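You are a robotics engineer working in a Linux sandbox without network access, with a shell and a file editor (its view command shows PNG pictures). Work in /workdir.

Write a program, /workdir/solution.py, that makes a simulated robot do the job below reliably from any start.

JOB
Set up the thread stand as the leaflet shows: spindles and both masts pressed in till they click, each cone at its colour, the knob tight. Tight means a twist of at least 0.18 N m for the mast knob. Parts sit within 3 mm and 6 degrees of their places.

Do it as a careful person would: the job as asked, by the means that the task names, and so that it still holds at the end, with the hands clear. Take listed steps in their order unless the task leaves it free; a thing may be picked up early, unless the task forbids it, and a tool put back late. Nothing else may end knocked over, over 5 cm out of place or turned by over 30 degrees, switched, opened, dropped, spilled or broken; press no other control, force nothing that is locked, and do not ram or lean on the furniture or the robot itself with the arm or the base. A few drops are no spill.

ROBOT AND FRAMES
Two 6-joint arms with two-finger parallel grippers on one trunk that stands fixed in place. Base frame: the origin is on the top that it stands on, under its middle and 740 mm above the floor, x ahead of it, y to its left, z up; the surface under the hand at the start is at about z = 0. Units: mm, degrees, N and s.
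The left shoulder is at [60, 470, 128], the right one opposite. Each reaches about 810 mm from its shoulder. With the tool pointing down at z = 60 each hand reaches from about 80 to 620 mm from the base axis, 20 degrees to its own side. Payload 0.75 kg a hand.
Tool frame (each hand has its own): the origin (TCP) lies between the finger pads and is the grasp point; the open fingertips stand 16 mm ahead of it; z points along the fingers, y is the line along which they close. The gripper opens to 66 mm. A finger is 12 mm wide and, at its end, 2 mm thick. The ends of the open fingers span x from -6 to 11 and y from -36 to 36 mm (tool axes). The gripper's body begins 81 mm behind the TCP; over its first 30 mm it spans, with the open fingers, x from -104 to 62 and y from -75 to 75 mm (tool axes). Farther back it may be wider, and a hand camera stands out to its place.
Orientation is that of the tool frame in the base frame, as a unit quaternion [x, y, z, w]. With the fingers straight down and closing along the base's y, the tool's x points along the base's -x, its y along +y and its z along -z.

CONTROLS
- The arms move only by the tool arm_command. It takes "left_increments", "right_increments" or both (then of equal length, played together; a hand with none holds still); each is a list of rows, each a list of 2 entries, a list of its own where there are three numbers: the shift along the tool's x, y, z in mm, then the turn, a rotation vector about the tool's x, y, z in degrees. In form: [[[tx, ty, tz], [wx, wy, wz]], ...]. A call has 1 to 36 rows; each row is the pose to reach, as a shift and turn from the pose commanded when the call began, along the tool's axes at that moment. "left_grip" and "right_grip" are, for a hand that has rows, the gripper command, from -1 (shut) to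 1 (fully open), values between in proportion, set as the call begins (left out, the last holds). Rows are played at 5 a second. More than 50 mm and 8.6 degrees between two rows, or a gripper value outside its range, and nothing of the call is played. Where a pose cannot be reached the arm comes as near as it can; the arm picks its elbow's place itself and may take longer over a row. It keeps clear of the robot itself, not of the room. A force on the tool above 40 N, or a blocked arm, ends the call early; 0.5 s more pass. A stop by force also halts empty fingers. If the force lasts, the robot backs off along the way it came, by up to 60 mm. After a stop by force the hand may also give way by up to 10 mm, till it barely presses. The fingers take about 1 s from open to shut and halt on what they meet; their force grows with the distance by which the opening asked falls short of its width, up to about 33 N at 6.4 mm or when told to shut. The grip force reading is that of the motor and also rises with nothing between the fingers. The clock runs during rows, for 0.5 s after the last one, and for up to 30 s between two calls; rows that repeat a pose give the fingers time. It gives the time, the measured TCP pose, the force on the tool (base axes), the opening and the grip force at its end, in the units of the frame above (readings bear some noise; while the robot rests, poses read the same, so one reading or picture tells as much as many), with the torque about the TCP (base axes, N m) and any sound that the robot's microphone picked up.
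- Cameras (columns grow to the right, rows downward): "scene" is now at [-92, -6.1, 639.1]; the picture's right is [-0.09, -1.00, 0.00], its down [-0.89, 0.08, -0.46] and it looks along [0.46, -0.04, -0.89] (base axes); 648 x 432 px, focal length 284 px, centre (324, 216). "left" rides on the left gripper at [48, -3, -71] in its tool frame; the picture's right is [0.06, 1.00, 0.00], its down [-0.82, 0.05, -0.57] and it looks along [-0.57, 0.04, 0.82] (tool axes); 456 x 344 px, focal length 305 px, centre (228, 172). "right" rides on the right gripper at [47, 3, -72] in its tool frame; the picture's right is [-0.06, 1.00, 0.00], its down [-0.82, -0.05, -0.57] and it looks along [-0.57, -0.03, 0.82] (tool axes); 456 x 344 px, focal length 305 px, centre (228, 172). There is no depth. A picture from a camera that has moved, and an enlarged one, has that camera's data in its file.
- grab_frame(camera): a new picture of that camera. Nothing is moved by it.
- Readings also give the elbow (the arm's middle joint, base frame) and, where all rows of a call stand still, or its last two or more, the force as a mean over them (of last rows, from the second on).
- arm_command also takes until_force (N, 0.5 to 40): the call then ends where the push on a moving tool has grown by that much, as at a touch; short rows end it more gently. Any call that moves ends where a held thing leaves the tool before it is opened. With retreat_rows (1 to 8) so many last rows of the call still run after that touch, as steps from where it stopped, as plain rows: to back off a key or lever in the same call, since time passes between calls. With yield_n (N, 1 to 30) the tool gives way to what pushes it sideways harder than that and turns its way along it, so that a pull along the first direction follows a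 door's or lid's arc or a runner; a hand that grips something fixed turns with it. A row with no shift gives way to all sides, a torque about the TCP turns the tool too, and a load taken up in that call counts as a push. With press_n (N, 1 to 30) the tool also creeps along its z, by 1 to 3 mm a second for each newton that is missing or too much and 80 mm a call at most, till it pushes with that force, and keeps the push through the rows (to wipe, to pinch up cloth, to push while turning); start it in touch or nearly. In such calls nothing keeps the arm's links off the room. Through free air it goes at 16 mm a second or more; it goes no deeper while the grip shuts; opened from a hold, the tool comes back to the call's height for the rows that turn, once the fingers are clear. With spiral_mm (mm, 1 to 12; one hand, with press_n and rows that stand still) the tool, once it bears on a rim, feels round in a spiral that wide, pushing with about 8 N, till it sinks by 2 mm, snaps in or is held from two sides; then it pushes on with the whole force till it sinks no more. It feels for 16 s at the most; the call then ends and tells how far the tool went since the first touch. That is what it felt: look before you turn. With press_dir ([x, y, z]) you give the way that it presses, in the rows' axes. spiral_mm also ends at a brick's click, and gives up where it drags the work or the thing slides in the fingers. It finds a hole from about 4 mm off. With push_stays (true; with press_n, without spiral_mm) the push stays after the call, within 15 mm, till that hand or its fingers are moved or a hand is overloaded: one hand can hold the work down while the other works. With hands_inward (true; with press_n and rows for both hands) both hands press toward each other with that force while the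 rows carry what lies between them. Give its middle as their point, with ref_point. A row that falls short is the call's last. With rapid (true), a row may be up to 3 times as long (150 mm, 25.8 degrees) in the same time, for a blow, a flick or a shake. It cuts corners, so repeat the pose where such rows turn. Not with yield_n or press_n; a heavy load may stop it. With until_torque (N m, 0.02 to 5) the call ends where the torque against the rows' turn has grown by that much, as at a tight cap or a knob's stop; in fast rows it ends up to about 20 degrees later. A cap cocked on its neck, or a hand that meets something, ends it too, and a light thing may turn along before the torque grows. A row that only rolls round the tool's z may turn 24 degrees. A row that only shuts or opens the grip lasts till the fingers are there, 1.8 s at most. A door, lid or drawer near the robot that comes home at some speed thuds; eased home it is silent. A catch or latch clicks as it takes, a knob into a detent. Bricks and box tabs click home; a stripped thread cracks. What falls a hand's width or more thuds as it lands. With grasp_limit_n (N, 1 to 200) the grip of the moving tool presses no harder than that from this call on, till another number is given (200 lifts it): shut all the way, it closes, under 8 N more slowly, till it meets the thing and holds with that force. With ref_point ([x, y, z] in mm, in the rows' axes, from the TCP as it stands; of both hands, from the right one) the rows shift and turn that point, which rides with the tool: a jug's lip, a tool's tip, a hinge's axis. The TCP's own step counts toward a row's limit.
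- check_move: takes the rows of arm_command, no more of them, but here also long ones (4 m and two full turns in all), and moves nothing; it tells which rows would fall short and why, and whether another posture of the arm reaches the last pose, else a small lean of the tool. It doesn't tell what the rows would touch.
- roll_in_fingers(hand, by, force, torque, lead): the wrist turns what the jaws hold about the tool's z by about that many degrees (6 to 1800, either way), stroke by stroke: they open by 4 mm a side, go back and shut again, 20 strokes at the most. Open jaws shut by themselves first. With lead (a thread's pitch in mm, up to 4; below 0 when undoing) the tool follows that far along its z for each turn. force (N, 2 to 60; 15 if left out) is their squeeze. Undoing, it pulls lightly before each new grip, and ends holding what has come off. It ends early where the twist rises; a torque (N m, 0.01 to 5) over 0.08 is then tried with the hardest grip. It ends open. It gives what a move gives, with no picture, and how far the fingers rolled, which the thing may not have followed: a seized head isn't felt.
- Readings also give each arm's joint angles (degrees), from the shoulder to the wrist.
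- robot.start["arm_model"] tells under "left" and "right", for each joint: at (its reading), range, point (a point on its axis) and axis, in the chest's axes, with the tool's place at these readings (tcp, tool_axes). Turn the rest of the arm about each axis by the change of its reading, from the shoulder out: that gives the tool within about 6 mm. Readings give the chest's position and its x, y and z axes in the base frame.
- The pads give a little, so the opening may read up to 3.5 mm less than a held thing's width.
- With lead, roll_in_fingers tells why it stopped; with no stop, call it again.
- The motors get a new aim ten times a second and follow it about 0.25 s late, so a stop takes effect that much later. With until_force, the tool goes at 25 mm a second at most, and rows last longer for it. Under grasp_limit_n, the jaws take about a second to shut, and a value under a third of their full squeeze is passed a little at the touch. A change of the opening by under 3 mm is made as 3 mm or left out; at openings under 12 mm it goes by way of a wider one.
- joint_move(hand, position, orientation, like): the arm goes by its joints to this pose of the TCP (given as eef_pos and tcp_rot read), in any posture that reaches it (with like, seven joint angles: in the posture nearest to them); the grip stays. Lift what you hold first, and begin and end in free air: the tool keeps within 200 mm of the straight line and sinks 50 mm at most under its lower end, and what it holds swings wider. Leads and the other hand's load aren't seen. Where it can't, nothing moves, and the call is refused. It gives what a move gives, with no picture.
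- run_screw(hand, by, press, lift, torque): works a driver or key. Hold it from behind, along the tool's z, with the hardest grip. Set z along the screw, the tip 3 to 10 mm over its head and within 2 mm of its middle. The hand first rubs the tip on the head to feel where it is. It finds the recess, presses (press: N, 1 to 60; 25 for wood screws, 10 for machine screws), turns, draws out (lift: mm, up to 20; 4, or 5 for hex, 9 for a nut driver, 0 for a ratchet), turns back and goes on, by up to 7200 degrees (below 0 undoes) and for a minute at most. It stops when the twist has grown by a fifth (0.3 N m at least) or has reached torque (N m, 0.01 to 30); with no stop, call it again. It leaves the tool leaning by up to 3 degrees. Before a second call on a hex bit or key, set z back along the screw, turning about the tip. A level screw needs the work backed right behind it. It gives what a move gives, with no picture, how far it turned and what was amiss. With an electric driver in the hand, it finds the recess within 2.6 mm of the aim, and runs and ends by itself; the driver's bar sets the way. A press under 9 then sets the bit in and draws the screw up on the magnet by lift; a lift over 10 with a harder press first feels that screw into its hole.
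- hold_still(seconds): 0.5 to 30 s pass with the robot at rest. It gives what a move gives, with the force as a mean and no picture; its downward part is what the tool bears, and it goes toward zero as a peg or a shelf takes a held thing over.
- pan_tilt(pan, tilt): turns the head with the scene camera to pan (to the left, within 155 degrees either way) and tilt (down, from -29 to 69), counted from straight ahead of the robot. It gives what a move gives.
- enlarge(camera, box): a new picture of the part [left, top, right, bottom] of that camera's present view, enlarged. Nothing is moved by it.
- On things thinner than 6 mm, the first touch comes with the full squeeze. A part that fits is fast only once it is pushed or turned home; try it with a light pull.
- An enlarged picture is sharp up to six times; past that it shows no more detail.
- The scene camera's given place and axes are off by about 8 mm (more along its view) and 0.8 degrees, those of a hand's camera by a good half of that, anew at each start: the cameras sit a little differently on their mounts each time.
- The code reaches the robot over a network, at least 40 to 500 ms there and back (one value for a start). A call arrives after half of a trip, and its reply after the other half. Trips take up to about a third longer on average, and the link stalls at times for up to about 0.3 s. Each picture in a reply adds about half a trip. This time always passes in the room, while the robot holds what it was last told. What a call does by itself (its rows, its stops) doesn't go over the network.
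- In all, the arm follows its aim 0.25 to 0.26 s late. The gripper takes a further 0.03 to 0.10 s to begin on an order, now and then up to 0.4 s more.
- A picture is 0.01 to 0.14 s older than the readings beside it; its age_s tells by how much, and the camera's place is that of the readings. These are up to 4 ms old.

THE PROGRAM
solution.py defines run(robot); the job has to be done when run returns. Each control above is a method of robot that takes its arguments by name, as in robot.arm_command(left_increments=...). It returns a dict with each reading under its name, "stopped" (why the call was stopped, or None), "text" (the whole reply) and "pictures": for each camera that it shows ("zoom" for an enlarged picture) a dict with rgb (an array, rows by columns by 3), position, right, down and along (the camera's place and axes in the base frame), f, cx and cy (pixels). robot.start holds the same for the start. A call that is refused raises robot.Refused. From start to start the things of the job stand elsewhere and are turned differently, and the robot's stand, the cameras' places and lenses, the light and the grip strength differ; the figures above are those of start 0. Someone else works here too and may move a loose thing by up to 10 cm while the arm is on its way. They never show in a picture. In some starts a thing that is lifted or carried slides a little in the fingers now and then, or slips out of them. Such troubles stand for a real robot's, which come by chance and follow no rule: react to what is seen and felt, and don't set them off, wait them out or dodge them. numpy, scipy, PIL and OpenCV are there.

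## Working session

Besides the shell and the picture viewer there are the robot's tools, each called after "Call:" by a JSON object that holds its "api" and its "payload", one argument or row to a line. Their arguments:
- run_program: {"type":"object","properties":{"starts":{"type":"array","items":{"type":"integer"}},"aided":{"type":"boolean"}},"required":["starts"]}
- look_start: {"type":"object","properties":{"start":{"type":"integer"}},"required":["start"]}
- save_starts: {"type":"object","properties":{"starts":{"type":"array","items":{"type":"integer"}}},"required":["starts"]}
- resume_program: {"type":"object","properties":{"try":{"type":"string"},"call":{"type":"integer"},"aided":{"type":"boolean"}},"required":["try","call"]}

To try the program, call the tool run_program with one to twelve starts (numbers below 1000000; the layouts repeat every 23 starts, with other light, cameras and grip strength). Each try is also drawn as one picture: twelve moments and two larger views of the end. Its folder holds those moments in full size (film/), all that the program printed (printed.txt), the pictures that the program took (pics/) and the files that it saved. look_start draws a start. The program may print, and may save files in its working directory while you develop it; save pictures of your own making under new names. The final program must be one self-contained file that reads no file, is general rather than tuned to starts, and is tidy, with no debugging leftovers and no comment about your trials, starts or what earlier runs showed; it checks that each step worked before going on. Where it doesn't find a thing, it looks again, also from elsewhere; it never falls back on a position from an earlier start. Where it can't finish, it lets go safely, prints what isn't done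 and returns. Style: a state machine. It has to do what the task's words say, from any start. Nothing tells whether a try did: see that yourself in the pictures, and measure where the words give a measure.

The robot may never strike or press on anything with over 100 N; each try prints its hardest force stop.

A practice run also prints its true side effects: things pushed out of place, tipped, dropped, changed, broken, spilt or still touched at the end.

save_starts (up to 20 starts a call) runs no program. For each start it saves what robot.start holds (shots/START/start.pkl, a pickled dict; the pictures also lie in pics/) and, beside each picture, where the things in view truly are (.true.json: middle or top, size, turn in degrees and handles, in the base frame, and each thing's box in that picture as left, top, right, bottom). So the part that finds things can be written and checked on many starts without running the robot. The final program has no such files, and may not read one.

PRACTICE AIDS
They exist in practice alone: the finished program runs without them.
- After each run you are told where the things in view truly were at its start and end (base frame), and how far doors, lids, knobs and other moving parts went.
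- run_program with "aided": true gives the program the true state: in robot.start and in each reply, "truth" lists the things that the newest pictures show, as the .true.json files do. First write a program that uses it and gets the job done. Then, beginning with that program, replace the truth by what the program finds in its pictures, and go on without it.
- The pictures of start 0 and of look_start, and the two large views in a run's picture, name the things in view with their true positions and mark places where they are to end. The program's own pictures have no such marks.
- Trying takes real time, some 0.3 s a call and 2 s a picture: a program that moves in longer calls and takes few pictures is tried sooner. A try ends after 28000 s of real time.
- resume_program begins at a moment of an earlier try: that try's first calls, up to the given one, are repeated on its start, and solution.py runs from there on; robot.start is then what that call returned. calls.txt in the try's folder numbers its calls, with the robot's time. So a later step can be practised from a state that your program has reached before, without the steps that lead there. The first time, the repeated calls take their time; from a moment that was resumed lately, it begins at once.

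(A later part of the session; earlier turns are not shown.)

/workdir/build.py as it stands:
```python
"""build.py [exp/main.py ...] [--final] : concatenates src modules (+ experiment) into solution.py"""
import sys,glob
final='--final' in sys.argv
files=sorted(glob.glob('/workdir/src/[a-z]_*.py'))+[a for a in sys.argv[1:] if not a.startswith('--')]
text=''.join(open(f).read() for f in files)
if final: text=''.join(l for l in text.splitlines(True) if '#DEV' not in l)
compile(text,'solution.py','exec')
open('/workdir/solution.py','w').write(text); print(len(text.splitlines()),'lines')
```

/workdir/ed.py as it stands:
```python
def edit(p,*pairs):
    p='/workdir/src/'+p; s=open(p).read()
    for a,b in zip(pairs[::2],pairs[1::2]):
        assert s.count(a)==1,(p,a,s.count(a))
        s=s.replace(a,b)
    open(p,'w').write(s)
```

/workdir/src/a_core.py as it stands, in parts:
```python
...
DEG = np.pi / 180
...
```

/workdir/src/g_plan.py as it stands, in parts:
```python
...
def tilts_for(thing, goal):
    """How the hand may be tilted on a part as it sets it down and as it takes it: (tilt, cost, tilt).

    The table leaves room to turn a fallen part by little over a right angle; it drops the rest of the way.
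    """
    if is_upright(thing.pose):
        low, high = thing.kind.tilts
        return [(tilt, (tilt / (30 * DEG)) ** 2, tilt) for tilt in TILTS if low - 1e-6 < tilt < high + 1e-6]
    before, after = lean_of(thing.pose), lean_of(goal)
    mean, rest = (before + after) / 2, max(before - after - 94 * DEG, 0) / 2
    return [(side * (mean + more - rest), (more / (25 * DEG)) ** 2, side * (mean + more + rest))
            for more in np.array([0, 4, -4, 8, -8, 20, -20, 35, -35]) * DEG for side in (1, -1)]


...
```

```bash
cd /workdir && cat src/a_core.py src/c_shapes.py
```

```text
"""Sets up the overlock thread stand as its leaflet shows.

The program finds the parts with the scene camera, calibrates both arms on the stand's
base, slides the base to where the arms can work on it, and fits the parts in the
leaflet's order. Lengths are in mm and angles in radians; poses are 4 x 4 matrices.
"""
import functools
import itertools
from dataclasses import dataclass

import cv2
import numpy as np
from scipy.spatial.transform import Rotation

DEG = np.pi / 180
UP = np.array([0.0, 0.0, 1.0])
HANDS = ("left", "right")
np.set_printoptions(precision=2, suppress=True, linewidth=170)  #DEV
LOG = open("log.txt", "w") if __name__ != "offline" else None  #DEV
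def log(*a): print(*a, file=LOG, flush=True)  #DEV


class Setback(Exception):
    """A step did not work; the state machine looks again and has another go."""


# ---------------------------------------------------------------- geometry

def turn(rotvec):
    return cv2.Rodrigues(np.array(rotvec, float))[0]


def rotvec(R):
    return Rotation.from_matrix(R[:3, :3]).as_rotvec()


def rot_z(a):
    c, s = np.cos(a), np.sin(a)
    return np.array([[c, -s, 0], [s, c, 0], [0, 0, 1]])


def rot_y(a):
    c, s = np.cos(a), np.sin(a)
    return np.array([[c, 0, s], [0, 1, 0], [-s, 0, c]])


def pose(p=(0, 0, 0), R=np.eye(3)):
    T = np.eye(4)
    T[:3, :3], T[:3, 3] = R, p
    return T


def flat(x, y, yaw=0.0, z=0.0):
    return pose((x, y, z), rot_z(yaw))


def inv(T):
    return pose(-T[:3, :3].T @ T[:3, 3], T[:3, :3].T)


def apply(T, points):
    return np.asarray(points, float) @ T[:3, :3].T + T[:3, 3]


def shifted(T, by):
    return pose(by) @ T


def nudge(x):
    """The pose of a shift x[:3] and a rotation vector x[3:]."""
    return pose(x[:3], turn(x[3:]))


def twist(T):
    return np.r_[T[:3, 3], rotvec(T)]


def yaw_of(T):
    return np.arctan2(T[1, 0], T[0, 0])


def lean_of(T):
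    return np.arccos(np.clip(T[2, 2], -1, 1))


def wrap(a, period=2 * np.pi):
    return (a + period / 2) % period - period / 2


def norm(v):
    return np.linalg.norm(v, axis=-1)


def gap(A, B):
    """Distance between two poses, seen from above."""
    return norm(A[:2, 3] - B[:2, 3])


def effort(A, B):
    """The length of a move, with a degree of turn counted as 4 mm."""
    cosine = np.clip((np.sum(A[:3, :3] * B[:3, :3]) - 1) / 2, -1, 1)
    return max(norm(A[:3, 3] - B[:3, 3]), 4 * np.arccos(cosine) / DEG)


def between(A, B, shares):
    turned = rotvec(inv(A) @ B)
    return [pose(A[:3, 3] + s * (B[:3, 3] - A[:3, 3]), A[:3, :3] @ turn(s * turned)) for s in shares]


def straight(A, B, step):
    """Poses on the straight way from A to B, slowing down at both ends."""
    n = int(1.5 * effort(A, B) / step) + 1
    return between(A, B, (1 - np.cos(np.pi * np.arange(1, n + 1) / n)) / 2)


def tool_down(p, heading, tilt=0.0):
    """The tool at p, its camera looking along heading, its fingers tilted that way."""
    return pose(p, rot_z(heading) @ rot_y(np.pi - tilt))


def heading_of(T):
    return np.arctan2(-T[0, 1], T[1, 1])


# ---------------------------------------------------------------- arm kinematics

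SHOULDER = {"left": np.array([60.0, 470.0, 128.0]), "right": np.array([60.0, -470.0, 128.0])}
UPPER_ARM = np.array([59.55, 0.0, 300.0])
FOREARM, HAND = 300.0, 199.73
JOINT_LOW = np.array([-150, -70, 24, -120, 12, -163]) * DEG
JOINT_HIGH = np.array([150, 66, 168, 120, 120, 163]) * DEG


def links(hand, q):
    """Where the upper arm's corner, the elbow and the wrist are, and the tool's pose."""
    R = rot_z(q[0]) @ rot_y(q[1])
    corner = SHOULDER[hand] + R[:, 2] * UPPER_ARM[2]
    elbow = SHOULDER[hand] + R @ UPPER_ARM
    R = R @ rot_y(q[2])
    wrist = elbow + R[:, 2] * FOREARM
    R = R @ rot_z(q[3]) @ rot_y(q[4]) @ rot_z(q[5])
    return corner, elbow, wrist, pose(wrist + R[:, 2] * HAND, R)


def forward(hand, q):
    return links(hand, q)[3]


def difference(T, S):
    """The shift and the turn from S to T, in the base's axes."""
    return np.r_[(T - S)[:3, 3], rotvec(T @ inv(S))]


def jacobian(hand, q):
    return np.transpose([difference(forward(hand, q + dq), forward(hand, q)) for dq in 1e-5 * np.eye(6)]) / 1e-5


def inverse(hand, T):
    """Joint angles for a tool pose, elbow up; None beyond the arm's reach."""
    w = T[:3, 3] - T[:3, 2] * HAND - SHOULDER[hand]
    upper, d = norm(UPPER_ARM), norm(w)
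    if not 20 < d < upper + FOREARM:
        return None
    bend = np.arctan2(UPPER_ARM[0], UPPER_ARM[2])
    waist = np.arctan2(w[1], w[0])
    shoulder = (np.arctan2(norm(w[:2]), w[2]) - bend
                - np.arccos((upper ** 2 + d ** 2 - FOREARM ** 2) / (2 * upper * d)))
    elbow = np.pi + bend - np.arccos((upper ** 2 + FOREARM ** 2 - d ** 2) / (2 * upper * FOREARM))
    M = (rot_z(waist) @ rot_y(shoulder + elbow)).T @ T[:3, :3]
    return np.array([waist, shoulder, elbow, np.arctan2(M[1, 2], M[0, 2]),
                     np.arccos(np.clip(M[2, 2], -1, 1)), np.arctan2(M[2, 1], -M[2, 0])])


def joint_room(q):
    """How far each joint is from the ends of its range, and the arm from folding onto itself."""
    folded = 0.22 * q[1] + q[2] + 0.3 * q[4] * np.cos(q[3])
    return np.r_[np.minimum(q - JOINT_LOW, JOINT_HIGH - q), 167 * DEG - folded]


def joint_margin(q):
    return -np.pi if q is None else joint_room(q).min()


def joint_friction(hand, q):
    """How far each joint sags under its aim, and how far it trails it when it moves."""
    _, elbow, wrist, T = links(hand, q)
    out = rot_z(q[0])[:, 0]
    reach = [(p - SHOULDER[hand]) @ out for p in (elbow, wrist, T[:3, 3])]
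    load = np.dot(reach, [0.0091, 0.0084, 0.0029])
    sag = np.array([0, -0.1 - 0.174 * load, -0.33, 0, -0.4 * (reach[2] - reach[1]) / 300, 0])
    trail = np.array([0.09, 0.55 + 0.082 * abs(load), 0.42, 0.11, 0.21, 0.15])
    return sag * DEG, trail * DEG


# ---------------------------------------------------------------- the parts

# Each part's frame lies in the middle of its underside. The base's x runs along its row of seats.
SEATS = {"orange": -145.0, "teal": -60.0, "purple": 60.0, "yellow": 145.0}
SEAT_RADIUS, SEAT_TOP, PLATE_TOP, SOCKET_TOP = 28.0, 23.2, 11.3, 39.0
TAG_Y = -41.2


def base_shape(o):
    for x in SEATS.values():
        o.ring((x, 0, SEAT_TOP), SEAT_RADIUS, BRIGHT, 28)
        o.ring((x, 0, SEAT_TOP - 0.5), 3.64, DARK, 10, facing=(-0.2, 2))
        o.rectangle((x, TAG_Y, PLATE_TOP), (19.6, 7.1), ANY, 5)
    o.rectangle((0, -3.45, PLATE_TOP), (184.25, 48.05), BRIGHT, 9, near=False)
    o.rectangle((0, 0, SOCKET_TOP), (14.2, 14.2), BRIGHT, 6)
    o.rectangle((0, 0, SOCKET_TOP), (7.9, 7.9), DARK, 4)


def rack_shape(o):
    o.rectangle((0, 0, 25), (97, 20), RED, 5, near=False)
    o.rectangle((0, 0, 0), (97, 20), RED, 5, far=False)


def spindle_shape(o):
    o.ring((0, 0, 87), 3.5, GREY, 28)
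    o.ring((0, 0, 10), 5.8, ANY, 16, facing=(0.1, 2))
    o.flanks(5.8, 14, 5.8, 78, ANY, 8)


def holder_shape(o):
    o.ring((0, 0, 32), 6.4, DARK, 16)
    o.ring((0, 0, 32), 13.2, BLACK, 24, facing=(-2, -0.4))
    o.ring((0, 0, 32), 13.2, BRIGHT, 16, facing=(-0.1, 2))
    o.ring((0, 0, 4), 23.9, BLACK, 40, facing=(-0.3, 0))
    o.ring((0, 0, 0), 23.9, BLACK, 40, facing=(0, 2))


def cone_shape(o):
    o.ring((0, 0, 95), 12.8, BRIGHT, 28, facing=(-2, 0))
    o.ring((0, 0, 95), 8.8, DARK, 24)
    o.ring((0, 0, 86.5), 12.8, BRIGHT, 28, facing=(0.15, 2))
    o.ring((0, 0, 82.7), 21.3, ANY, 32, facing=(-2, -0.2))
    o.ring((0, 0, 7), 29.8, ANY, 32, facing=(0, 2))
    o.flanks(29.8, 8, 21.8, 78, ANY, 14)


def mast_shape(o):
    o.rectangle((0, 0, 158), (4.7, 4.7), GREY, 1.5)
    o.rectangle((0, 0, 141), (7.7, 7.7), GREY, 2, far=False)
    o.post(7.7, 5, 141, ANY, 20)
    o.rectangle((0, 0, 0), (7.7, 7.7), ANY, 3, far=False)


def extension_shape(o):
    o.ring((0, 0, 115), 3, GREY, 16, facing=(-2, 0))
    o.rectangle((0, 0, 104), (4.7, 4.7), ANY, 1.5, far=False)
    o.rectangle((0, 0, 90), (7.6, 7.6), GREY, 2, far=False)
    o.post(7.6, 45, 90, ANY, 8)
    o.rectangle((0, 0, 0), (9.2, 9.2), BLACK, 2.5, far=False)
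    o.post(9.2, 0, 20, BLACK, 5)


def bar_shape(o):
    o.rectangle((0, 0, 14), (160, 11.6), BLACK, 6, near=False)
    o.rectangle((0, 0, 0), (160, 11.6), BLACK, 6, far=False)
    o.rectangle((0, 0, 13.3), (5.15, 5.15), DARK, 2.5)
    for x in SEATS.values():
        o.ring((x, 0, 14.7), 6.9, BRIGHT, 14)
        o.ring((x, 0, 14.7), 2.8, DARK, 8)


def knob_shape(o):
    o.ring((0, 0, 16), 15, RED, 32, facing=(-2, 0))
    o.ring((0, 0, 0.7), 15, RED, 32, facing=(0.05, 2))
    o.ring((0, 0, 18), 13.06, ANY, 32)


def knob_hole_shape(o):
    o.ring((0, 0, 0), 3, DARK, 32)


def upturned_knob_shape(o):
    KNOB.silhouette(o)
    knob_hole_shape(o)


def finger_corners(opening, side):
    """A finger's corners as the hand's camera sees them, from its outer side round its tip."""
    corners = np.array([[15.97, 15.29, -20], [9.56, 1.22, 11.76], [6.7, -1.46, 11.76],
                        [0.68, -1.5, 11.33], [-9.71, 1.12, -20]])
    return (corners + [0, opening / 2, 0]) * [1, side, 1]


def open_fingers_shape(o):
    for side in (-1, 1):
        outer, tip, front, back, inner = finger_corners(66, side)
        o.line(tip, outer, (1, 0, 1), DARK, 20)
        o.line(front, back, (0, -side, 0), DARK, 8)
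        o.line(back, inner, (0, -side, 0), DARK, 20)


def block(half_x, half_y, bottom, top, x=0.0, y=0.0, radius=0.0):
    """A solid: an upright box, widened all round by radius."""
    return x, y, half_x, half_y, radius, bottom, top


def rod(radius, bottom, top, x=0.0, y=0.0):
    return block(0, 0, bottom, top, x, y, radius)


@functools.cache
def skin(solid, spacing=12.0):
    """Points all over a solid's sides."""
    x, y, half_x, half_y, radius, bottom, top = solid
    if radius:
        a = np.linspace(0, 2 * np.pi, max(8, int(7 * radius / spacing)), endpoint=False)
        rim = radius * np.c_[np.cos(a), np.sin(a)]
    else:
        xs, ys = (np.linspace(-h, h, int(2 * h / spacing) + 2) for h in (half_x, half_y))
        rim = np.array([(u, v) for u in xs for v in ys if abs(u) == half_x or abs(v) == half_y])
    heights = np.linspace(bottom, top, int((top - bottom) / (2 * spacing)) + 2)
    return np.array([(x + u, y + v, z) for z in heights for u, v in rim])


@dataclass(eq=False)
class Kind:
    """A kind of thing: how it looks, and for a part how it is held and where it goes."""

    name: str
    shape: object
    solids: tuple
    patch: tuple = None     # the solid that shows the thing's colour
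    profile: tuple = None   # its half width at some heights
    contrast: tuple = None  # what sets it off from its background
    sides: int = 0          # turns about z that leave it the same; 0 for a round thing
    grip: float = 0.0       # height of the fingers' hold on it
    width: float = 0.0      # its width there
    tilts: tuple = None     # how far the hand may be tilted on it, backward and forward
    entry: float = 0.0      # its height over the table where it meets its place on the stand
    seat: float = 0.0       # and where it is home
    drop: float = 4.0       # it may be let go this far above its seat

    def skin(self):
        return np.vstack([skin(solid) for solid in self.solids])

    @property
    def height(self):
        return max(solid[-1] for solid in self.solids)

    def sections(self):
        a = np.arange(self.sides or 24) * 2 * np.pi / (self.sides or 24) + np.pi / 4
        rim = np.c_[np.cos(a), np.sin(a), 0 * a] * (np.sqrt(2) if self.sides else 1)
        return np.array([rim * half + UP * z for half, z in self.profile])

    def silhouette(self, o):
        """Its shape when it has fallen over. The sides of a square part mirror the table; only its upper face shows."""
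        corners = np.argsort(self.sections[0] @ o.up)[-2 if self.sides else 0:]
        o.silhouette(self.sections[:, corners], self.contrast, 1.6 + self.height / 80)

    def lying(self):
        """Its pose on its side, with its middle over the origin and its top towards x."""
        half, z = np.transpose(self.profile)
        height, slope = min((np.max(half * np.cos(s) + (z - self.height / 2) * np.sin(s)), s) for s in np.arange(0, 30, 0.5) * DEG)
        return pose(UP * height, rot_y(np.pi / 2 + slope)) @ pose(-UP * self.height / 2)

    def rests(self):
        """The poses in which it can come to rest at the origin, each with its shape there."""
        def headings(period, size):
            return [flat(0, 0, yaw) for yaw in np.linspace(0, period, int(period * size / 14) + 1, endpoint=False)]
        rests = [(T, self.shape) for T in headings(2 * np.pi / (self.sides or np.inf), max(2 * self.solids[0][2], 30))]
        if self.profile:
            rests += [(T @ self.lying, self.silhouette) for T in headings(2 * np.pi, max(self.height, 48))]
        return rests + [(UPTURNED, upturned_knob_shape)] * (self is KNOB)


BASE = Kind("base", base_shape,
            (block(185, 48.5, 0, PLATE_TOP, y=-3.5), block(14.2, 14.2, 0, SOCKET_TOP),
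             *[rod(SEAT_RADIUS, 0, SEAT_TOP, x) for x in SEATS.values()]),
            patch=block(185, 48.5, 11, 12, y=-3.5), sides=1)
RACK = Kind("rack", rack_shape, (block(97, 20, 0, 25),), patch=block(97, 20, 5, 24), sides=2)
SPINDLE = Kind("spindle", spindle_shape, (rod(5.8, 0, 87),),
               profile=((3.6, 0), (3.6, 10), (5.8, 10), (5.8, 81), (3.5, 87)), contrast=SHINY,
               grip=64, width=11.6, tilts=(-20 * DEG, 20 * DEG), entry=SEAT_TOP, seat=12.7)
HOLDER = Kind("cone holder", holder_shape, (rod(24, 0, 5), rod(17.5, 5, 32)), patch=rod(17, 2, 28),
              profile=((23.9, 0), (23.9, 4), (18, 4), (15, 30), (13.2, 32)), contrast=BLACK,
              grip=15.5, width=34, tilts=(-15 * DEG, 30 * DEG), entry=99.7, seat=SEAT_TOP, drop=20)
CONE = Kind("cone", cone_shape, (rod(30, 0, 30), rod(27.2, 30, 60), rod(23.8, 60, 83), rod(12.8, 83, 95)),
            profile=((23, 0), (23, 7), (29.5, 7), (21.3, 82), (12.8, 85.5), (12.8, 95)), contrast=ANY,
            patch=rod(23, 8, 70), grip=66, width=47, tilts=(-40 * DEG, 50 * DEG), entry=99.7, seat=26, drop=22)
MAST = Kind("lower mast", mast_shape, (block(8, 8, 0, 141), block(5, 5, 141, 158)), sides=4,
            profile=((7.8, 0), (7.8, 141), (4.8, 141), (4.8, 158)), contrast=ANY,
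            grip=125, width=15.5, tilts=(-20 * DEG, 20 * DEG), entry=SOCKET_TOP, seat=12, drop=10)
EXTENSION = Kind("mast extension", extension_shape,
                 (block(9.5, 9.5, 0, 24), block(7.8, 7.8, 24, 90), block(5, 5, 90, 104), rod(3, 104, 115)),
                 profile=((9.3, 0), (9.3, 22), (7.7, 22), (7.7, 90), (4.8, 90), (4.8, 104), (2.6, 104), (2.6, 115)), contrast=ANY,
                 patch=rod(9, 2, 20), sides=4, grip=68, width=15.3, tilts=(-20 * DEG, 20 * DEG), entry=170, seat=151.5)
BAR = Kind("guide bar", bar_shape, (block(160, 11.6, 0, 14.7),), patch=block(160, 11.6, 7, 14), sides=2,
           grip=9.5, width=23.2, tilts=(-15 * DEG, 15 * DEG), entry=266.5, seat=241.5, drop=5.5)
KNOB = Kind("knob", knob_shape, (rod(15, 0, 18),), patch=rod(14, 3, 17),
            profile=((15, 0), (15, 16), (13, 18)), contrast=RED,
            grip=12, width=29, tilts=(-30 * DEG, 30 * DEG), entry=266.5, seat=261)

ORDER = (SPINDLE, HOLDER, CONE, MAST, EXTENSION, BAR, KNOB)
CLICK_IN = (SPINDLE, MAST, EXTENSION)
UPTURNED = pose(UP * KNOB.height, rot_y(np.pi))

# Where the spindles and the lower mast stand in their rack, along it and up.
RACK_SLOTS = [(SPINDLE, x, 15.0) for x in (-77.0, -39.0, -1.0, 37.0)] + [(MAST, 77.0, 4.0)]


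# ---------------------------------------------------------------- the hand

PAD = np.array([2.5, 0.0, 9.0])     # where the fingers hold a thing, in the tool's frame
TIPS = np.array([3.0, 0.0, 16.0])   # where the shut fingers end
RAIL = block(24, 56, -120, -78)     # the fingers slide along it

# Points all over the hand but for its fingers: rail, wrist, camera and the housing opposite it.
PALM = np.vstack([skin(solid) for solid in (
    RAIL, block(12, 56, -120, -78), rod(34, -200, -120), block(20, 14, -95, -62, x=44),
    block(41, 24, -145, -85, x=-65), block(41, 12, -145, -85, x=-65))])


def finger_points(opening, side, back=-78.0):
    """Points all over a finger, from its tip to so far behind the TCP."""
    points = []
    for z in np.linspace(16, back, int((16 - back) / 12) + 1):
        s = (16 - z) / 94
        for x, y in itertools.product(np.linspace(-2 - 26 * s, 9.5 + 18 * s, 2 + int(4 * s)),
                                      np.linspace(-1.5 + 7 * s, 1.5 + 40 * s, 2 + int(2.9 * s))):
            points.append((x, side * (opening / 2 + y), z))
    return np.array(points)


@functools.cache
def hand_points(opening):
    return np.vstack([PALM, finger_points(opening, -1), finger_points(opening, 1)])
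```

```bash
cd /workdir && cat src/b_fit.py src/d_rig.py; cat t_up.py; cat exp/d1.py
```

```text
# ---------------------------------------------------------------- fitting outlines to pictures

# What tells a thing's side of an edge from the other side, as weights on log R, G, B.
BRIGHT = np.ones(3) / 3
DARK = -BRIGHT
GREY = np.array([0.55, -1.95, 1.4])     # against the table's green and the rack's wood, lit or in shadow
BLACK = GREY + 0.4 * DARK
SHINY = GREY + 0.7 * BRIGHT
RED = np.array([0.7, -0.7, 0.0])
ANY = np.zeros(3)

# Log red and log blue over green, less those of the table.
TABLE_CHROMA = np.float32([-0.24, -0.12])
COLOURS = {"table": (0, 0), "white": (0.2, 0.08), "black": (0.2, 0.08), "wood": (0.5, -0.2), "red": (1.0, 0.1),
           "orange": (0.8, -0.36), "teal": (-0.5, 0.17), "purple": (0.53, 0.7), "yellow": (0.3, -0.8)}
NEAREST_COLOUR = np.argmin([norm(np.dstack(np.mgrid[-64:64, -64:64]) / 50 - c) for c in COLOURS.values()], 0)


class View:
    """A picture, with the pose that its camera reported and the pose that it really had.

    cover holds for each pixel the height below which something else hides what is there.
    """

    def __init__(self, picture, camera):
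        self.camera, self.rgb, self.f = camera, picture["rgb"], picture["f"]
        u, _, vt = np.linalg.svd(np.array([picture[k] for k in ("right", "down", "along")]).T)
        self.reported = self.pose = pose(picture["position"], u @ vt)
        self.centre = np.array([picture["cx"], picture["cy"]])
        self.size = np.array(self.rgb.shape[1::-1])
        self.cover = np.full(self.rgb.shape[:2], -np.inf, "f4")
        self.blurred = {}

    def soft(self, sigma):
        if sigma not in self.blurred:
            self.blurred[sigma] = np.log(cv2.GaussianBlur(self.rgb.astype("f4"), (0, 0), sigma) + 30)
        return self.blurred[sigma]

    def pixels(self, in_camera):
        return in_camera[..., :2] / np.maximum(in_camera[..., 2:], 1) * self.f + self.centre

    def project(self, points):
        return self.pixels(apply(inv(self.pose), points))

    def rays(self, uv):
        xy = (np.asarray(uv, float) - self.centre) / self.f
        return np.concatenate([xy, np.ones_like(xy[..., :1])], -1) @ self.pose[:3, :3].T

    def on_plane(self, uv, z):
        """The points at height z that these pixels show."""
        rays = self.rays(uv)
        return self.pose[:3, 3] + rays * (z - self.pose[2, 3]) / np.minimum(rays[..., 2:], -1e-3)

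    def at(self, image, uv):
        i = np.clip(uv, 0, self.size - 1).astype(int)
        return image[i[..., 1], i[..., 0]]

    def sees(self, uv, z):
        return ((uv > 3) & (uv < self.size - 3)).all(-1) & (z > self.at(self.cover, uv))

    def hide(self, points, top=np.inf, margin=2.5):
        """Covers what lies behind a convex body with these corners, up to the height top."""
        c = apply(inv(self.pose), points)
        c = c[c[:, 2] > 15]
        if len(c) > 2:
            hull, mask = cv2.convexHull(self.pixels(c).astype("i4")), np.zeros(self.cover.shape, "u1")
            cv2.fillConvexPoly(mask, hull, 1)
            cv2.polylines(mask, [hull], True, 1, int(2 * margin * self.f / np.median(c[:, 2])) + 2)
            v, u = np.nonzero(mask)
            rays, middle = self.rays(np.c_[u, v]), points[:, :2].mean(0)
            away = max(norm(middle - self.pose[:2, 3]) - norm(points[:, :2] - middle).max(), 0)
            met = self.pose[2, 3] + away * rays[:, 2] / (norm(rays[:, :2]) + 1e-9)
            self.cover[v, u] = np.maximum(self.cover[v, u], np.minimum(met, top))

    def news(self, earlier=None):
        """The pixels near uncovered edges, but for those that an earlier view from the same place has too."""
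        busy = self.cover == -np.inf
        for image in (self.soft(1.5), self.soft(1.5) - (earlier.soft(1.5) if earlier else 0)):
            slope = norm(np.dstack(np.gradient(image, axis=(0, 1))))
            busy &= slope > 3.5 * np.median(slope)
        return cv2.dilate((cv2.blur(busy.astype("f4"), (11, 11)) > 0.25).astype("u1"), np.ones((9, 9))) > 0

    def sample(self, uv, sigma):
        return sample(self.soft(sigma), uv)

    def colours(self):
        """For each pixel, its place in COLOURS, judged against the table's green."""
        light = np.log(cv2.GaussianBlur(self.rgb.astype("f4"), (0, 0), 1.2) + 10)
        chroma = light[..., ::2] - light[..., 1:2]
        green = (chroma.mean(-1) < -0.12) & (np.abs(chroma[..., 0] - chroma[..., 1]) < 0.3)
        chroma -= np.median(chroma[green], 0) if green.sum() > 500 else TABLE_CHROMA
        steps = np.clip(chroma * 50 + 64.5, 0, 127).astype("u1")
        colours = NEAREST_COLOUR[steps[..., 0], steps[..., 1]]
        table, level = (colours == 0).astype("f4"), light.mean(-1)
        near = [cv2.blur(cv2.blur(a, (121, 121)), (121, 121)) for a in (level * table, table)]
        around = (near[0] + 0.01 * np.median(level)) / (near[1] + 0.01)
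        colours[(colours == 1) & (level < around - 0.25)] = 2
        colours[(colours == 0) & (level < around - 0.55)] = 2
        return colours

    def shows(self, colour, points):
        """Which of these points are in view, and which of those have this colour."""
        c = apply(inv(self.pose), points)
        uv = self.pixels(c)
        seen = self.sees(uv, np.asarray(points)[..., 2]) & (c[..., 2] > 20)
        return seen, seen & (self.at(self.colours, uv) == list(COLOURS).index(colour))


def sample(image, uv):
    points = (uv - 0.5).astype("f4").reshape(-1, 2)
    padded = np.pad(points, ((0, -len(points) % 256), (0, 0))).reshape(-1, 256, 2)
    values = cv2.remap(image, padded, None, cv2.INTER_LINEAR, borderMode=cv2.BORDER_REPLICATE)
    return values.reshape((-1,) + image.shape[2:])[:len(points)].reshape(uv.shape[:-1] + image.shape[2:])


class Outline:
    """Points on the edges of a thing that can be seen from eye, in the thing's frame, as is up."""

    def __init__(self, eye, up):
        self.eye, self.up, self.rows = eye, up, []

    def add(self, points, along, outward, contrast, shown=True):
        rows = np.hstack(np.broadcast_arrays(points, along, outward, contrast))
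        self.rows.append(rows[np.broadcast_to(shown, len(rows))])

    def line(self, a, b, outward, contrast, n):
        a, b = np.array(a, float), np.array(b, float)
        steps = (np.arange(n)[:, None] + 0.7) / (n + 0.4)
        self.add(a + (b - a) * steps, (b - a) / norm(b - a), outward, contrast)

    def ring(self, centre, radius, contrast, n, facing=(-2, 2)):
        """A level circle, as far as its cosine towards the eye lies within facing."""
        a = np.arange(n) * 2 * np.pi / n
        out = np.c_[np.cos(a), np.sin(a), np.zeros(n)]
        points = np.add(centre, radius * out)
        cosine = ((self.eye - points) * out).sum(1) / norm(self.eye - points)
        self.add(points, np.cross(UP, out), out, contrast, (cosine > facing[0]) & (cosine < facing[1]))

    def flanks(self, r0, z0, r1, z1, contrast, n):
        """The two silhouette lines of a cone round the z axis."""
        cosine = (r0 + (r1 - r0) / (z1 - z0) * (self.eye[2] - z0)) / (norm(self.eye[:2]) + 1e-9)
        if abs(cosine) < 0.95:
            for side in (-1, 1):
                out = rot_z(np.arctan2(self.eye[1], self.eye[0]) + side * np.arccos(cosine))[:, 0]
                self.line(out * r0 + UP * z0, out * r1 + UP * z1, out, contrast, n)

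    def rectangle(self, centre, half, contrast, spacing, near=True, far=True):
        """A level rectangle; near and far choose the sides that face the eye or face away."""
        for axis, side in itertools.product((0, 1), (-1, 1)):
            out, along = np.eye(3)[axis] * side, np.eye(3)[1 - axis] * half[1 - axis]
            middle = np.add(centre, out * half[axis])
            if near if (self.eye - middle) @ out > 0 else far:
                n = max(3, round(2 * half[1 - axis] / spacing))
                self.line(middle - along, middle + along, out, contrast, n)

    def post(self, half, z0, z1, contrast, n):
        """The two silhouette edges of an upright square bar."""
        for sx, sy in itertools.product((-1, 1), (-1, 1)):
            if (self.eye[0] * sx > half) != (self.eye[1] * sy > half):
                out = np.array([sx, sy, 0.0])
                self.line(out * half + UP * z0, out * half + UP * z1, out, contrast, n)

    def silhouette(self, sections, contrast, spacing):
        """The border of a body that runs through these rings of corners, seen from any side."""
        ahead = sections.mean((0, 1)) - self.eye
        axes = np.linalg.svd(ahead[None])[2][1:].T

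        def seen(points):
            return ((points - self.eye) @ axes / ((points - self.eye) @ ahead)[:, None] * (ahead @ ahead)).astype("f4")
        hulls = [corners[cv2.convexHull(seen(corners), returnPoints=False)[:, 0]]
                 for corners in np.concatenate([sections[:-1], sections[1:]], 1)]
        borders = [seen(hull) for hull in hulls]
        for hull, border in zip(hulls, borders):
            ends = np.cumsum(norm(np.roll(border, -1, 0) - border))
            steps = np.arange(spacing / 2, ends[-1], spacing)
            i = np.searchsorted(ends, steps)
            along = (np.roll(hull, -1, 0) - hull)[i]
            points = hull[i] + along * (1 - (ends[i] - steps) / np.diff(ends, prepend=0)[i])[:, None]
            out = np.cross(along, points - self.eye)
            out *= (np.sign((out * (points - hull.mean(0))).sum(1)) / norm(out))[:, None]
            free = [all(cv2.pointPolygonTest(b, p, False) < 0 for b in borders) for p in seen(points + 0.7 * out).tolist()]
            self.add(points, along / norm(along)[:, None], out, contrast, np.array(free, bool))


def outline_in(view, shape, T):
    """A shape's edge points at pose T that the view shows: points, pixels, normals, contrasts."""
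    M = inv(view.pose) @ T
    outline = Outline(inv(M)[:3, 3], T[2, :3])
    shape(outline)
    points, along, out, contrast = np.split(np.vstack(outline.rows), 4, axis=1)
    in_camera = apply(M, points)
    uv = view.pixels(in_camera)
    normal = (view.pixels(apply(M, points + 0.1 * along)) - uv)[:, ::-1] * [1, -1]
    normal /= norm(normal)[:, None] + 1e-9
    normal *= np.where(((view.pixels(apply(M, points + 0.1 * out)) - uv) * normal).sum(1) < 0, -1, 1)[:, None]
    shown = view.sees(uv, apply(T, points)[:, 2]) & (in_camera[:, 2] > 20)
    return points[shown], uv[shown], normal[shown], contrast[shown]


def edge_strength(step, contrast):
    return np.where(contrast.any(-1), (step * contrast).sum(-1), 0.58 * norm(step))


def nearest_edges(view, uv, normal, contrast, reach):
    """How far along each normal the best edge lies, in pixels, and how strong it is."""
    step = 1.0 if reach <= 6 else 2.0 if reach <= 16 else 3.0
    t = np.arange(-np.ceil(reach / step) - 2, np.ceil(reach / step) + 3) * step
    across = (normal[:, ::-1] * [1, -1])[:, None, None] * (np.array([-1.5, 0, 1.5]) * step)[:, None]
    profile = view.sample(uv[:, None, None] + normal[:, None, None] * t[:, None, None] + across, 0.7 * step).mean(2)
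    s = edge_strength(profile[:, :-2] - profile[:, 2:], contrast[:, None])
    middle, t = s[:, 1:-1], t[2:-2]
    peak = (middle >= s[:, :-2]) & (middle > s[:, 2:]) & (middle > 0)
    i = np.arange(len(uv))
    j = np.argmax(np.where(peak, np.sqrt(np.abs(middle)) * np.exp(-0.5 * (t / reach) ** 2), -1), 1)
    a, b, c = s[i, j], s[i, j + 1], s[i, j + 2]
    offset = t[j] + step * np.clip(0.5 * (a - c) / np.minimum(a - 2 * b + c, -1e-9), -0.5, 0.5)
    return offset, np.where(peak[i, j], b, 0)


class Fit:
    """A shape's pose fitted to the edges in some views, starting from a guess.

    quality is the share of the outline in view that was found, faint edges counting less,
    count the number of points found, and information the inverse covariance of the pose.
    """

    def __init__(self, views, shape, guess, spread, reaches=(12, 8, 5, 3, 2, 2), faint=0.03):
        self.pose, self.quality, self.count, self.information = guess, 0.0, 0, np.zeros((6, 6))
        moved = np.zeros(6)
        for reach in reaches:
            rows = np.vstack([self.measure(view, shape, reach) for view in views])
            shown = len(rows)
            rows = rows[rows[:, 7] > faint]
            if len(rows) < 6:
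                self.quality, self.count = 0.0, 0
                return
            J, offset, trust = rows[:, :6] @ spread, rows[:, 6], np.minimum(rows[:, 7] / (4 * faint), 1)
            step = np.zeros(6)
            for scale in np.maximum(reach / np.array([2, 3, 4, 5]), 0.5):
                weight = trust / (1 + ((offset - J @ step) / scale) ** 2) ** 2 / (2 * scale) ** 2
                step = np.linalg.solve(J.T @ (J * weight[:, None]) + np.eye(6), J.T @ (weight * offset) - moved)
            moved += step
            self.pose = self.pose @ nudge(spread @ step)
            found = np.abs(offset - J @ step) < 0.6 * max(reach, 2)
            self.count, self.quality = int(found.sum()), np.sqrt(trust[found]).sum() / shown
            self.information = rows[:, :6].T @ (rows[:, :6] * weight[:, None])

    def measure(self, view, shape, reach):
        points, uv, normal, contrast = outline_in(view, shape, self.pose)
        if not len(points):
            return np.zeros((0, 8))
        M = inv(view.pose) @ self.pose
        c = apply(M, points)
        g = np.c_[normal, -(normal * c[:, :2]).sum(1) / c[:, 2]] * view.f / c[:, 2:] @ M[:3, :3]
        return np.c_[g, np.cross(points, g), np.transpose(nearest_edges(view, uv, normal, contrast, reach))]


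def spread(shift, rise=0.0, lean=0.0, yaw=0.0, pivot=0.0):
    """How far a pose may be off in its own axes, leaning about a point at height pivot."""
    modes = np.diag(np.r_[np.broadcast_to(shift, 2), rise, np.broadcast_to(lean, 2), yaw].astype(float))
    modes[:3, 3:] = np.cross(UP * pivot, modes[3:, 3:].T).T
    return modes


def search(view, shape, T, spans, about=None, step=3.0, count=1, cap=0.25):
    """The poses near T at which a shape's outline meets the most edges, with their scores.

    spans tells how far it may be shifted along and turned about the axes of the frame about.
    """
    about = T if about is None else about
    outline = outline_in(view, shape, T)
    points, uv, normal, contrast = (column[::len(column) // 130 + 1] for column in outline)
    if len(uv) < 8:
        return [(T, -1.0)]
    local, to_camera = apply(inv(about) @ T, points), inv(view.pose) @ about
    travels = np.array([np.median(norm(view.pixels(apply(to_camera @ nudge(x), local)) - uv)) for x in np.diag(spans)])
    while np.prod(2 * np.round(travels / step) + 1) > 12000:
        step *= 1.15
    steps = [np.arange(-n, n + 1) / max(n, 1) for n in np.round(travels / step)]
    nudges = np.array(list(itertools.product(*steps))) * spans
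    moved = local @ Rotation.from_rotvec(-nudges[:, 3:]).as_matrix() + nudges[:, None, :3]
    at, half, sigma = view.pixels(apply(to_camera, moved)), normal * step * 0.8, round(0.7 * step, 1)
    strength = edge_strength(view.sample(at - half, sigma) - view.sample(at + half, sigma), contrast)
    scores = (np.clip(strength, -cap / 3, cap) * view.sees(at, apply(T, points)[:, 2])).mean(1) / cap
    best = []
    for _ in range(count):
        i = scores.argmax()
        best.append((about @ nudge(nudges[i]) @ inv(about) @ T, scores[i]))
        scores[np.abs(((at - at[i]) * normal).sum(-1)).mean(1) < 1.5 * step] = -1
    return best


def locate(view, shape, guess, spans, loose, about=None):
    """The best fit of a shape, tried at the guess and at the likeliest poses within spans of it."""
    starts = [guess] + [T for T, _ in search(view, shape, guess, spans, about, count=4)]
    fits = [Fit([view], shape, T, loose, reaches=(6, 4, 3, 2, 2)) for T in starts]
    expected = 0.7 * len(outline_in(view, shape, guess)[0])
    for fit in fits:
        fit.quality *= min(1, (len(outline_in(view, shape, fit.pose)[0]) + 1) / (expected + 1))
    return max(fits, key=lambda fit: fit.quality - 0.002 * effort(fit.pose, guess))


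# ---------------------------------------------------------------- calibration

class Calibration:
    """Estimates how the cameras and joints differ from their readings, and where the base is.

    Every picture of the base or of the open fingers gives that thing's pose relative to
    the camera; one least-squares problem makes all of them agree.
    """

    SCENE = slice(0, 6)
    JOINTS = {"left": slice(6, 12), "right": slice(18, 24)}
    MOUNT = {"left": slice(12, 18), "right": slice(24, 30)}
    PRIOR = np.r_[9, 9, 12, [0.8 * DEG] * 3,
                  np.tile(np.r_[np.array([1.2, 0.5, 0.5, 3, 2, 2]) * DEG, 4, 4, 4, [0.45 * DEG] * 3], 2)]
    NOISE = np.r_[0.3, 0.3, 0.4, [0.08 * DEG] * 3]

    def __init__(self, start):
        self.x = np.zeros(len(self.PRIOR))
        self.sightings = []
        self.reported_mount = {hand: inv(read_pose(start, hand)) @ View(start["pictures"][hand], hand).reported
                               for hand in HANDS}

    def offsets(self, hand):
        return self.x[self.JOINTS[hand]]

    def mount(self, hand, x=None):
        return self.reported_mount[hand] @ nudge((self.x if x is None else x)[self.MOUNT[hand]])

    def camera(self, name, reported, x=None):
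        """The true pose of a camera that reports this one."""
        x = self.x if x is None else x
        if name == "scene":
            return reported @ nudge(x[self.SCENE])
        q = inverse(name, reported @ inv(self.reported_mount[name]))
        return forward(name, q + x[self.JOINTS[name]]) @ self.mount(name, x)

    def base(self):
        return flat(*self.x[-3:])

    def base_has_moved(self, guess):
        self.x = np.r_[self.x, guess[:2, 3], yaw_of(guess)]

    def misfit(self, x, name, reported, index, camera_in_thing, weights):
        if index is None:
            thing_in_camera = inv(self.mount(name, x))
        else:
            thing_in_camera = inv(self.camera(name, reported, x)) @ flat(*x[index:index + 3])
        return weights @ twist(camera_in_thing @ thing_in_camera)

    def add(self, view, fit, of_base=True):
        H = fit.information
        H = H - H @ np.linalg.solve(H + np.diag(self.NOISE ** -2), H)
        values, vectors = np.linalg.eigh(H)
        weights = (vectors * np.sqrt(np.maximum(values, 0))).T
        name, index = view.camera, len(self.x) - 3
        sighting = (name, view.reported, index if of_base else None, inv(fit.pose) @ view.pose, weights)
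        own = np.r_[self.SCENE] if name == "scene" else np.r_[self.JOINTS[name], self.MOUNT[name]]
        columns = np.r_[own, index:index + 3]
        slopes = [self.misfit(self.x + dx, *sighting) - self.misfit(self.x, *sighting)
                  for dx in 1e-5 * np.eye(len(self.x))[columns]]
        self.sightings.append((sighting, columns, np.transpose(slopes) / 1e-5))
        self.solve()

    def solve(self):
        n = len(self.PRIOR)
        prior = np.r_[self.PRIOR, np.tile([100, 100, 1], (len(self.x) - n) // 3)] ** -2.0
        for round_ in range(6):
            H, g = np.diag(prior), np.r_[prior[:n] * self.x[:n], np.zeros(len(self.x) - n)]
            for sighting, columns, J in self.sightings:
                r = self.misfit(self.x, *sighting)
                weight = 1 / np.sqrt(1 + r @ r / 16) if round_ else 1
                H[np.ix_(columns, columns)] += weight * J.T @ J
                g[columns] += weight * J.T @ r
            self.x = self.x - np.linalg.solve(H, g)
        self.residuals = np.array([norm(self.misfit(self.x, *s[0])) for s in self.sightings]).round(1)  #DEV


def read_pose(reading, hand):
    return pose(reading[hand + "_eef_pos"], Rotation.from_quat(reading[hand + "_tcp_rot"]).as_matrix())
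"""offline: how often can a fallen part be stood up?"""
from t_plan import *
random=np.random.default_rng(int(sys.argv[1]))
for n in range(int(sys.argv[2])):
    s=int(random.integers(23)); w=load(s)
    try: m=plan_move(w)
    except Setback: continue
    for th in m.in_the_way: th.pose=plan_set_aside(w,th,m.end,m.swept()).goal
    w.bare|=footprint(w.base.pose,BASE.solids,15); w.move_base(m.end)
    for kind in (SPINDLE,HOLDER,CONE,MAST,EXTENSION,KNOB,'up'):
        rest=UPTURNED if kind=='up' else kind.lying; kind=KNOB if kind=='up' else kind
        w.fitted=[Thing(k,seated(k,w.base.pose,x),seat=x) for k in ORDER[:ORDER.index(kind)] for x in seats_for(k)]
        src=[t for t in w.racked()+w.loose if t.kind is kind]
        if not src: continue
        keep=list(w.loose),list(w.slots)
        w.loose=[t for t in w.loose if ORDER.index(t.kind)>=ORDER.index(kind)]; w.slots=[x for x in w.slots if ORDER.index(x[0])>=ORDER.index(kind)]
        th=src[random.integers(len(src))]; w.take(th); w.carried=None; p0=th.pose[:2,3]; th.slot=None
        for _ in range(200):
            u=random.uniform(0.1,1); p=p0*(1-u)+w.base.pose[:2,3]*u+random.normal(0,50,2)
            th.pose=flat(*p,random.uniform(0,6.28))@rest
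            if w.obstacles().clearance(apply(th.pose,kind.skin))>0 and -550<p[1] and p[0]>-20: break
        room=w.obstacles().clearance(apply(th.pose,kind.skin)); w.put(th); out=[]; t0=time.time(); at=dict(PARK); mid=th.middle()
        try:
            for step in range(5):
                c=plan_fitting(w,[th]); k=c.thing.kind
                out.append(('fit' if c.seat is not None else 'clear' if c.thing is not th else 'up' if is_upright(c.goal) else 'lay')+f'{c.hand[0].upper()}{c.pick_tilt/DEG:.0f}({c.cost:.1f})')
                G=grasp(c.thing.pose,k,c.pick_spin,c.pick_tilt); find_route(c.hand,at[c.hand],backed(G,stand_off(k)),wide_for(k),w.obstacles())
                D=grasp(c.goal,k,c.place_spin,c.tilt); r=find_route(c.hand,shifted(G,UP*c.rise_at_pick()),shifted(D,UP*c.rise_at_goal()),k.width,w.obstacles(c.thing),apply(inv(holding(k,0,c.tilt)),k.skin))
                at=dict(PARK); at[c.hand]=backed(D,stand_off(k)-8); c.thing.pose=c.goal
                if c.seat is not None: break
        except Setback as e: out.append('FAIL '+str(e))
        print(s,kind.name,mid.round(),'room %.0f'%room,'%.0fs'%(time.time()-t0),*out,flush=True)
        w.loose,w.slots=[t for t in keep[0] if t is not th],keep[1]
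        if kind is KNOB: w.loose.append(th); th.pose=flat(*p0)


def run(robot):
    job = Job(robot); w = job.world; rig = job.rig
    job.begin(); job.survey(); job.calibrate()
    random = np.random.default_rng(int(abs(w.base.pose[0, 3]) * 100))
    used = np.zeros(GRID.shape[:2], bool)
    things = sorted(w.loose, key=lambda t: -t.kind.height) + w.racked()[::-1]
    for thing in things:
        if thing.kind is BAR: continue
        try:
            spots = [(T, s) for T, s in spots_for(w, thing, used) if s > 25 and min(norm(T[:2, 3] - SHOULDER[h][:2]) for h in HANDS) < 480 and min(norm(T[:2, 3] - SHOULDER[h][:2]) for h in HANDS) > 260]
            spots.sort(key=lambda s: gap(s[0], thing.pose) - 3 * min(s[1], 70))
            carry = None
            for T, _ in spots[:60:4]:
                carry = plan_carry(thing, T, None, w.obstacles(thing))
                if carry: break
            if not carry: log("no carry", thing); continue
            job.carry = carry
            job.pick()
            arm = rig.arms[carry.hand]
            height = random.uniform(90, 150)
            G = shifted(carry.goal @ flat(0, 0, carry.place_spin) @ inv(job.held), UP * height)
            way = rot_z(random.uniform(0, 6.28))[:, 0]
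            job.travel(arm, shifted(G, -way * 60))
            arm.follow([shifted(G, way * s) for s in (-35, -10, 15, 35)], wide_for(thing.kind))
            log("DROPPED", thing, carry.goal[:2, 3], "from", height, "way", way, "tilt", carry.tilt / DEG)
            used |= footprint(carry.goal, [rod(30, 0, 10)], 20)
            job.held = None; w.carried = None
            if thing.kind is CONE: w.put(thing); thing.pose = carry.goal
        except Setback as e:
            log("SETBACK", thing, e); job.held = None; w.carried = None
            try: job.recover()
            except Setback as e: log("again", e)
    for arm in rig.arms.values(): job.park(arm)
    view = rig.overview()
    truth = rig.call("grab_frame", camera="scene").get("truth")
    views = [(view.camera, view.rgb, view.f, view.centre, view.pose)]
    log(truth)
    things = truth["things"] if isinstance(truth, dict) else truth
    state = dict(overview=views[0], truth=things, bare=w.bare, wall=w.wall_distance, base=w.base.pose, rack=w.rack.pose, looks=[])
    pickle.dump(state, open("drops.pkl", "wb"))
    for t in things:
        if not t.get("tilt") or t["tilt"] < 15: continue
        c = np.array(t["centre"])
        for tilt, back in ((0, 110), (45, 75)):
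            options = []
            for hand, heading in itertools.product(HANDS, HEADINGS):
                for sign in (1, -1):
                    T = backed(tool_down(c, heading, sign * tilt * DEG), back)
                    if joint_margin(inverse(hand, T)) > 4 * DEG and apply(T, hand_points(66))[:, 2].min() > 35:
                        options.append((strain(hand, T) + (np.sin(heading - t["yaw"] * DEG) ** 2 * 5 if tilt else 0), hand, T))
            for _, hand, T in sorted(options, key=lambda o: o[0])[:8]:
                if clearance(hand, T, 66, w.obstacles()) > 25:
                    try:
                        job.travel(rig.arms[hand], T, 66)
                        v = rig.arms[hand].look()
                        state["looks"].append((t["name"], c, tilt, v.camera, v.rgb, v.f, v.centre, v.pose, v.cover, rig.arms[hand].pose()))
                    except Setback as e:
                        log("SETBACK look", e)
                        try: job.recover()
                        except Setback as e: pass
                    break
    pickle.dump(state, open("drops.pkl", "wb"))
```

```bash
cd /workdir && python3 - <<'E'
from ed import edit
edit('g_plan.py','''            for more in np.array([0, 4, -4, 8, -8, 20, -20, 35, -35]) * DEG for side in (1, -1)]''','''            for more in np.array([0, 4, -4, 8, -8, 20, -20, 35, -35]) * DEG for side in (1, -1) if rest < 11 * DEG]''')
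E
python3 build.py && (timeout 560 python3 t_up.py 3 3 > u1.txt 2>&1 & timeout 560 python3 t_up.py 4 3 > u2.txt 2>&1; wait; cat u1.txt u2.txt)
```

```text
2470 lines
18 spindle [ 341. -145.    6.] room 5 20s clearR0(1.1) upR53(1.9) fitR0(0.0)
18 cone holder [ 400. -168.   19.] room 17 9s layR-117(1.6) upR66(1.0) fitR0(1.1)
18 cone [253. 169.  25.] room 50 1s upL54(0.2) fitR0(0.0)
18 lower mast [ 288. -270.    8.] room 15 9s layR-110(3.3) upL49(1.7) fitR0(0.0)
18 mast extension [ 308. -233.    9.] room 50 2s upR50(1.5) fitR10(0.1)
18 knob [ 194. -255.   15.] room 50 11s layR-86(0.2) upR-41(1.1) fitR10(0.5)
18 knob [ 219. -237.    9.] room 50 53s layR-131(2.4) upR-41(0.9) fitR10(0.5)
7 spindle [ 317. -239.    6.] room 7 9s layR90(2.6) upR53(1.8) fitR0(0.0)
7 cone holder [ 340. -262.   19.] room 37 2s upR66(2.4) fitR0(1.0)
7 cone [145. 182.  25.] room 50 1s upL54(0.3) fitL20(0.8)
7 lower mast [ 375. -173.    8.] room 20 2s upR-49(1.5) fitR0(0.0)
7 mast extension [ 279. -301.    9.] room 50 2s upR66(3.1) fitR10(0.1)
7 knob [ 280. -264.   15.] room 50 2s upR49(3.4) fitR10(0.5)
7 knob [ 223. -166.    9.] room 24 52s layR139(2.3) upR-41(1.2) fitR10(0.5)
0 spindle [ 402. -217.    6.] room 11 27s clearR10(0.1) FAIL no hand can get the spindle to its place
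0 cone holder [379. -99.  19.] room 50 1s upL-58(1.2) fitR-15(1.8)
0 cone [64. 91. 25.] room 26 2s upR-54(0.2) fitL10(0.1)
0 lower mast [ 306. -407.    8.] room 5 1s upR49(1.4) fitR0(0.0)
0 mast extension [ 363. -170.    9.] room 23 9s layR92(2.4) upR50(1.4) fitR10(0.1)
0 knob [ 333. -147.   15.] room 19 17s layR-110(1.5) upR-41(0.8) fitR10(0.5)
0 knob [ 244. -342.    9.] room 50 28s layR139(1.8) upR-41(0.7) fitR10(0.5)
16 spindle [ 365. -152.    6.] room 20 5s layR-94(2.6) upR-45(1.5) fitR20(0.4)
16 cone holder [ 294. -200.   19.] room 14 11s layR-117(0.7) upL66(0.8) fitR20(1.8)
16 cone [ 345. -156.   25.] room 12 10s layR-96(2.2) upR-50(0.0) fitR0(0.0)
16 lower mast [ 415. -343.    8.] room 31 2s upR49(1.3) fitR0(0.0)
16 mast extension [ 254. -303.    9.] room 12 2s upR66(3.8) fitR10(0.2)
16 knob [ 214. -287.   15.] room 35 13s layR-98(0.5) upR49(1.7) fitR10(0.5)
16 knob [157. -16.   9.] room 25 70s layR-131(1.8) upL-41(0.8) fitR10(0.5)
16 spindle [ 333. -161.    6.] room 3 7s layR94(2.6) upR-49(1.4) fitR20(0.4)
16 cone holder [ 452. -256.   19.] room 50 2s upR70(3.6) fitR20(1.8)
16 cone [130. 169.  25.] room 50 1s upL54(0.4) fitL10(0.1)
16 lower mast [ 312. -150.    8.] room 11 29s clearR0(0.0) FAIL no hand can get the lower mast to its place
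16 mast extension [ 322. -135.    9.] room 31 2s upR54(2.2) fitR10(0.2)
16 knob [ 228. -217.   15.] room 8 1s upR-41(2.3) fitR10(0.5)
16 knob [ 217. -288.    9.] room 35 30s layR-131(2.8) upR49(1.4) fitR10(0.5)
6 spindle [370. -79.   6.] room 12 1s upL-49(1.7) fitR0(0.0)
6 cone holder [379. -45.  19.] room 30 5s layR-109(0.1) upR66(1.0) fitR0(1.1)
6 cone [229. 144.  25.] room 30 1s upR-58(1.8) fitL20(0.5)
6 lower mast [447. -93.   8.] room 4 4s layR98(2.8) upR49(1.4) fitR0(0.0)
6 mast extension [ 390. -175.    9.] room 9 15s FAIL no hand can get the mast extension to its place
6 knob [ 246. -197.   15.] room 7 21s FAIL no hand can get the knob to its place
6 knob [ 280. -354.    9.] room 37 28s layR-131(3.4) upR49(1.3) fitR10(0.5)
```

```bash
cd /workdir && rm -f resume.pkl && python3 build.py && cp -r src src_bak10
```

```text
2470 lines
```

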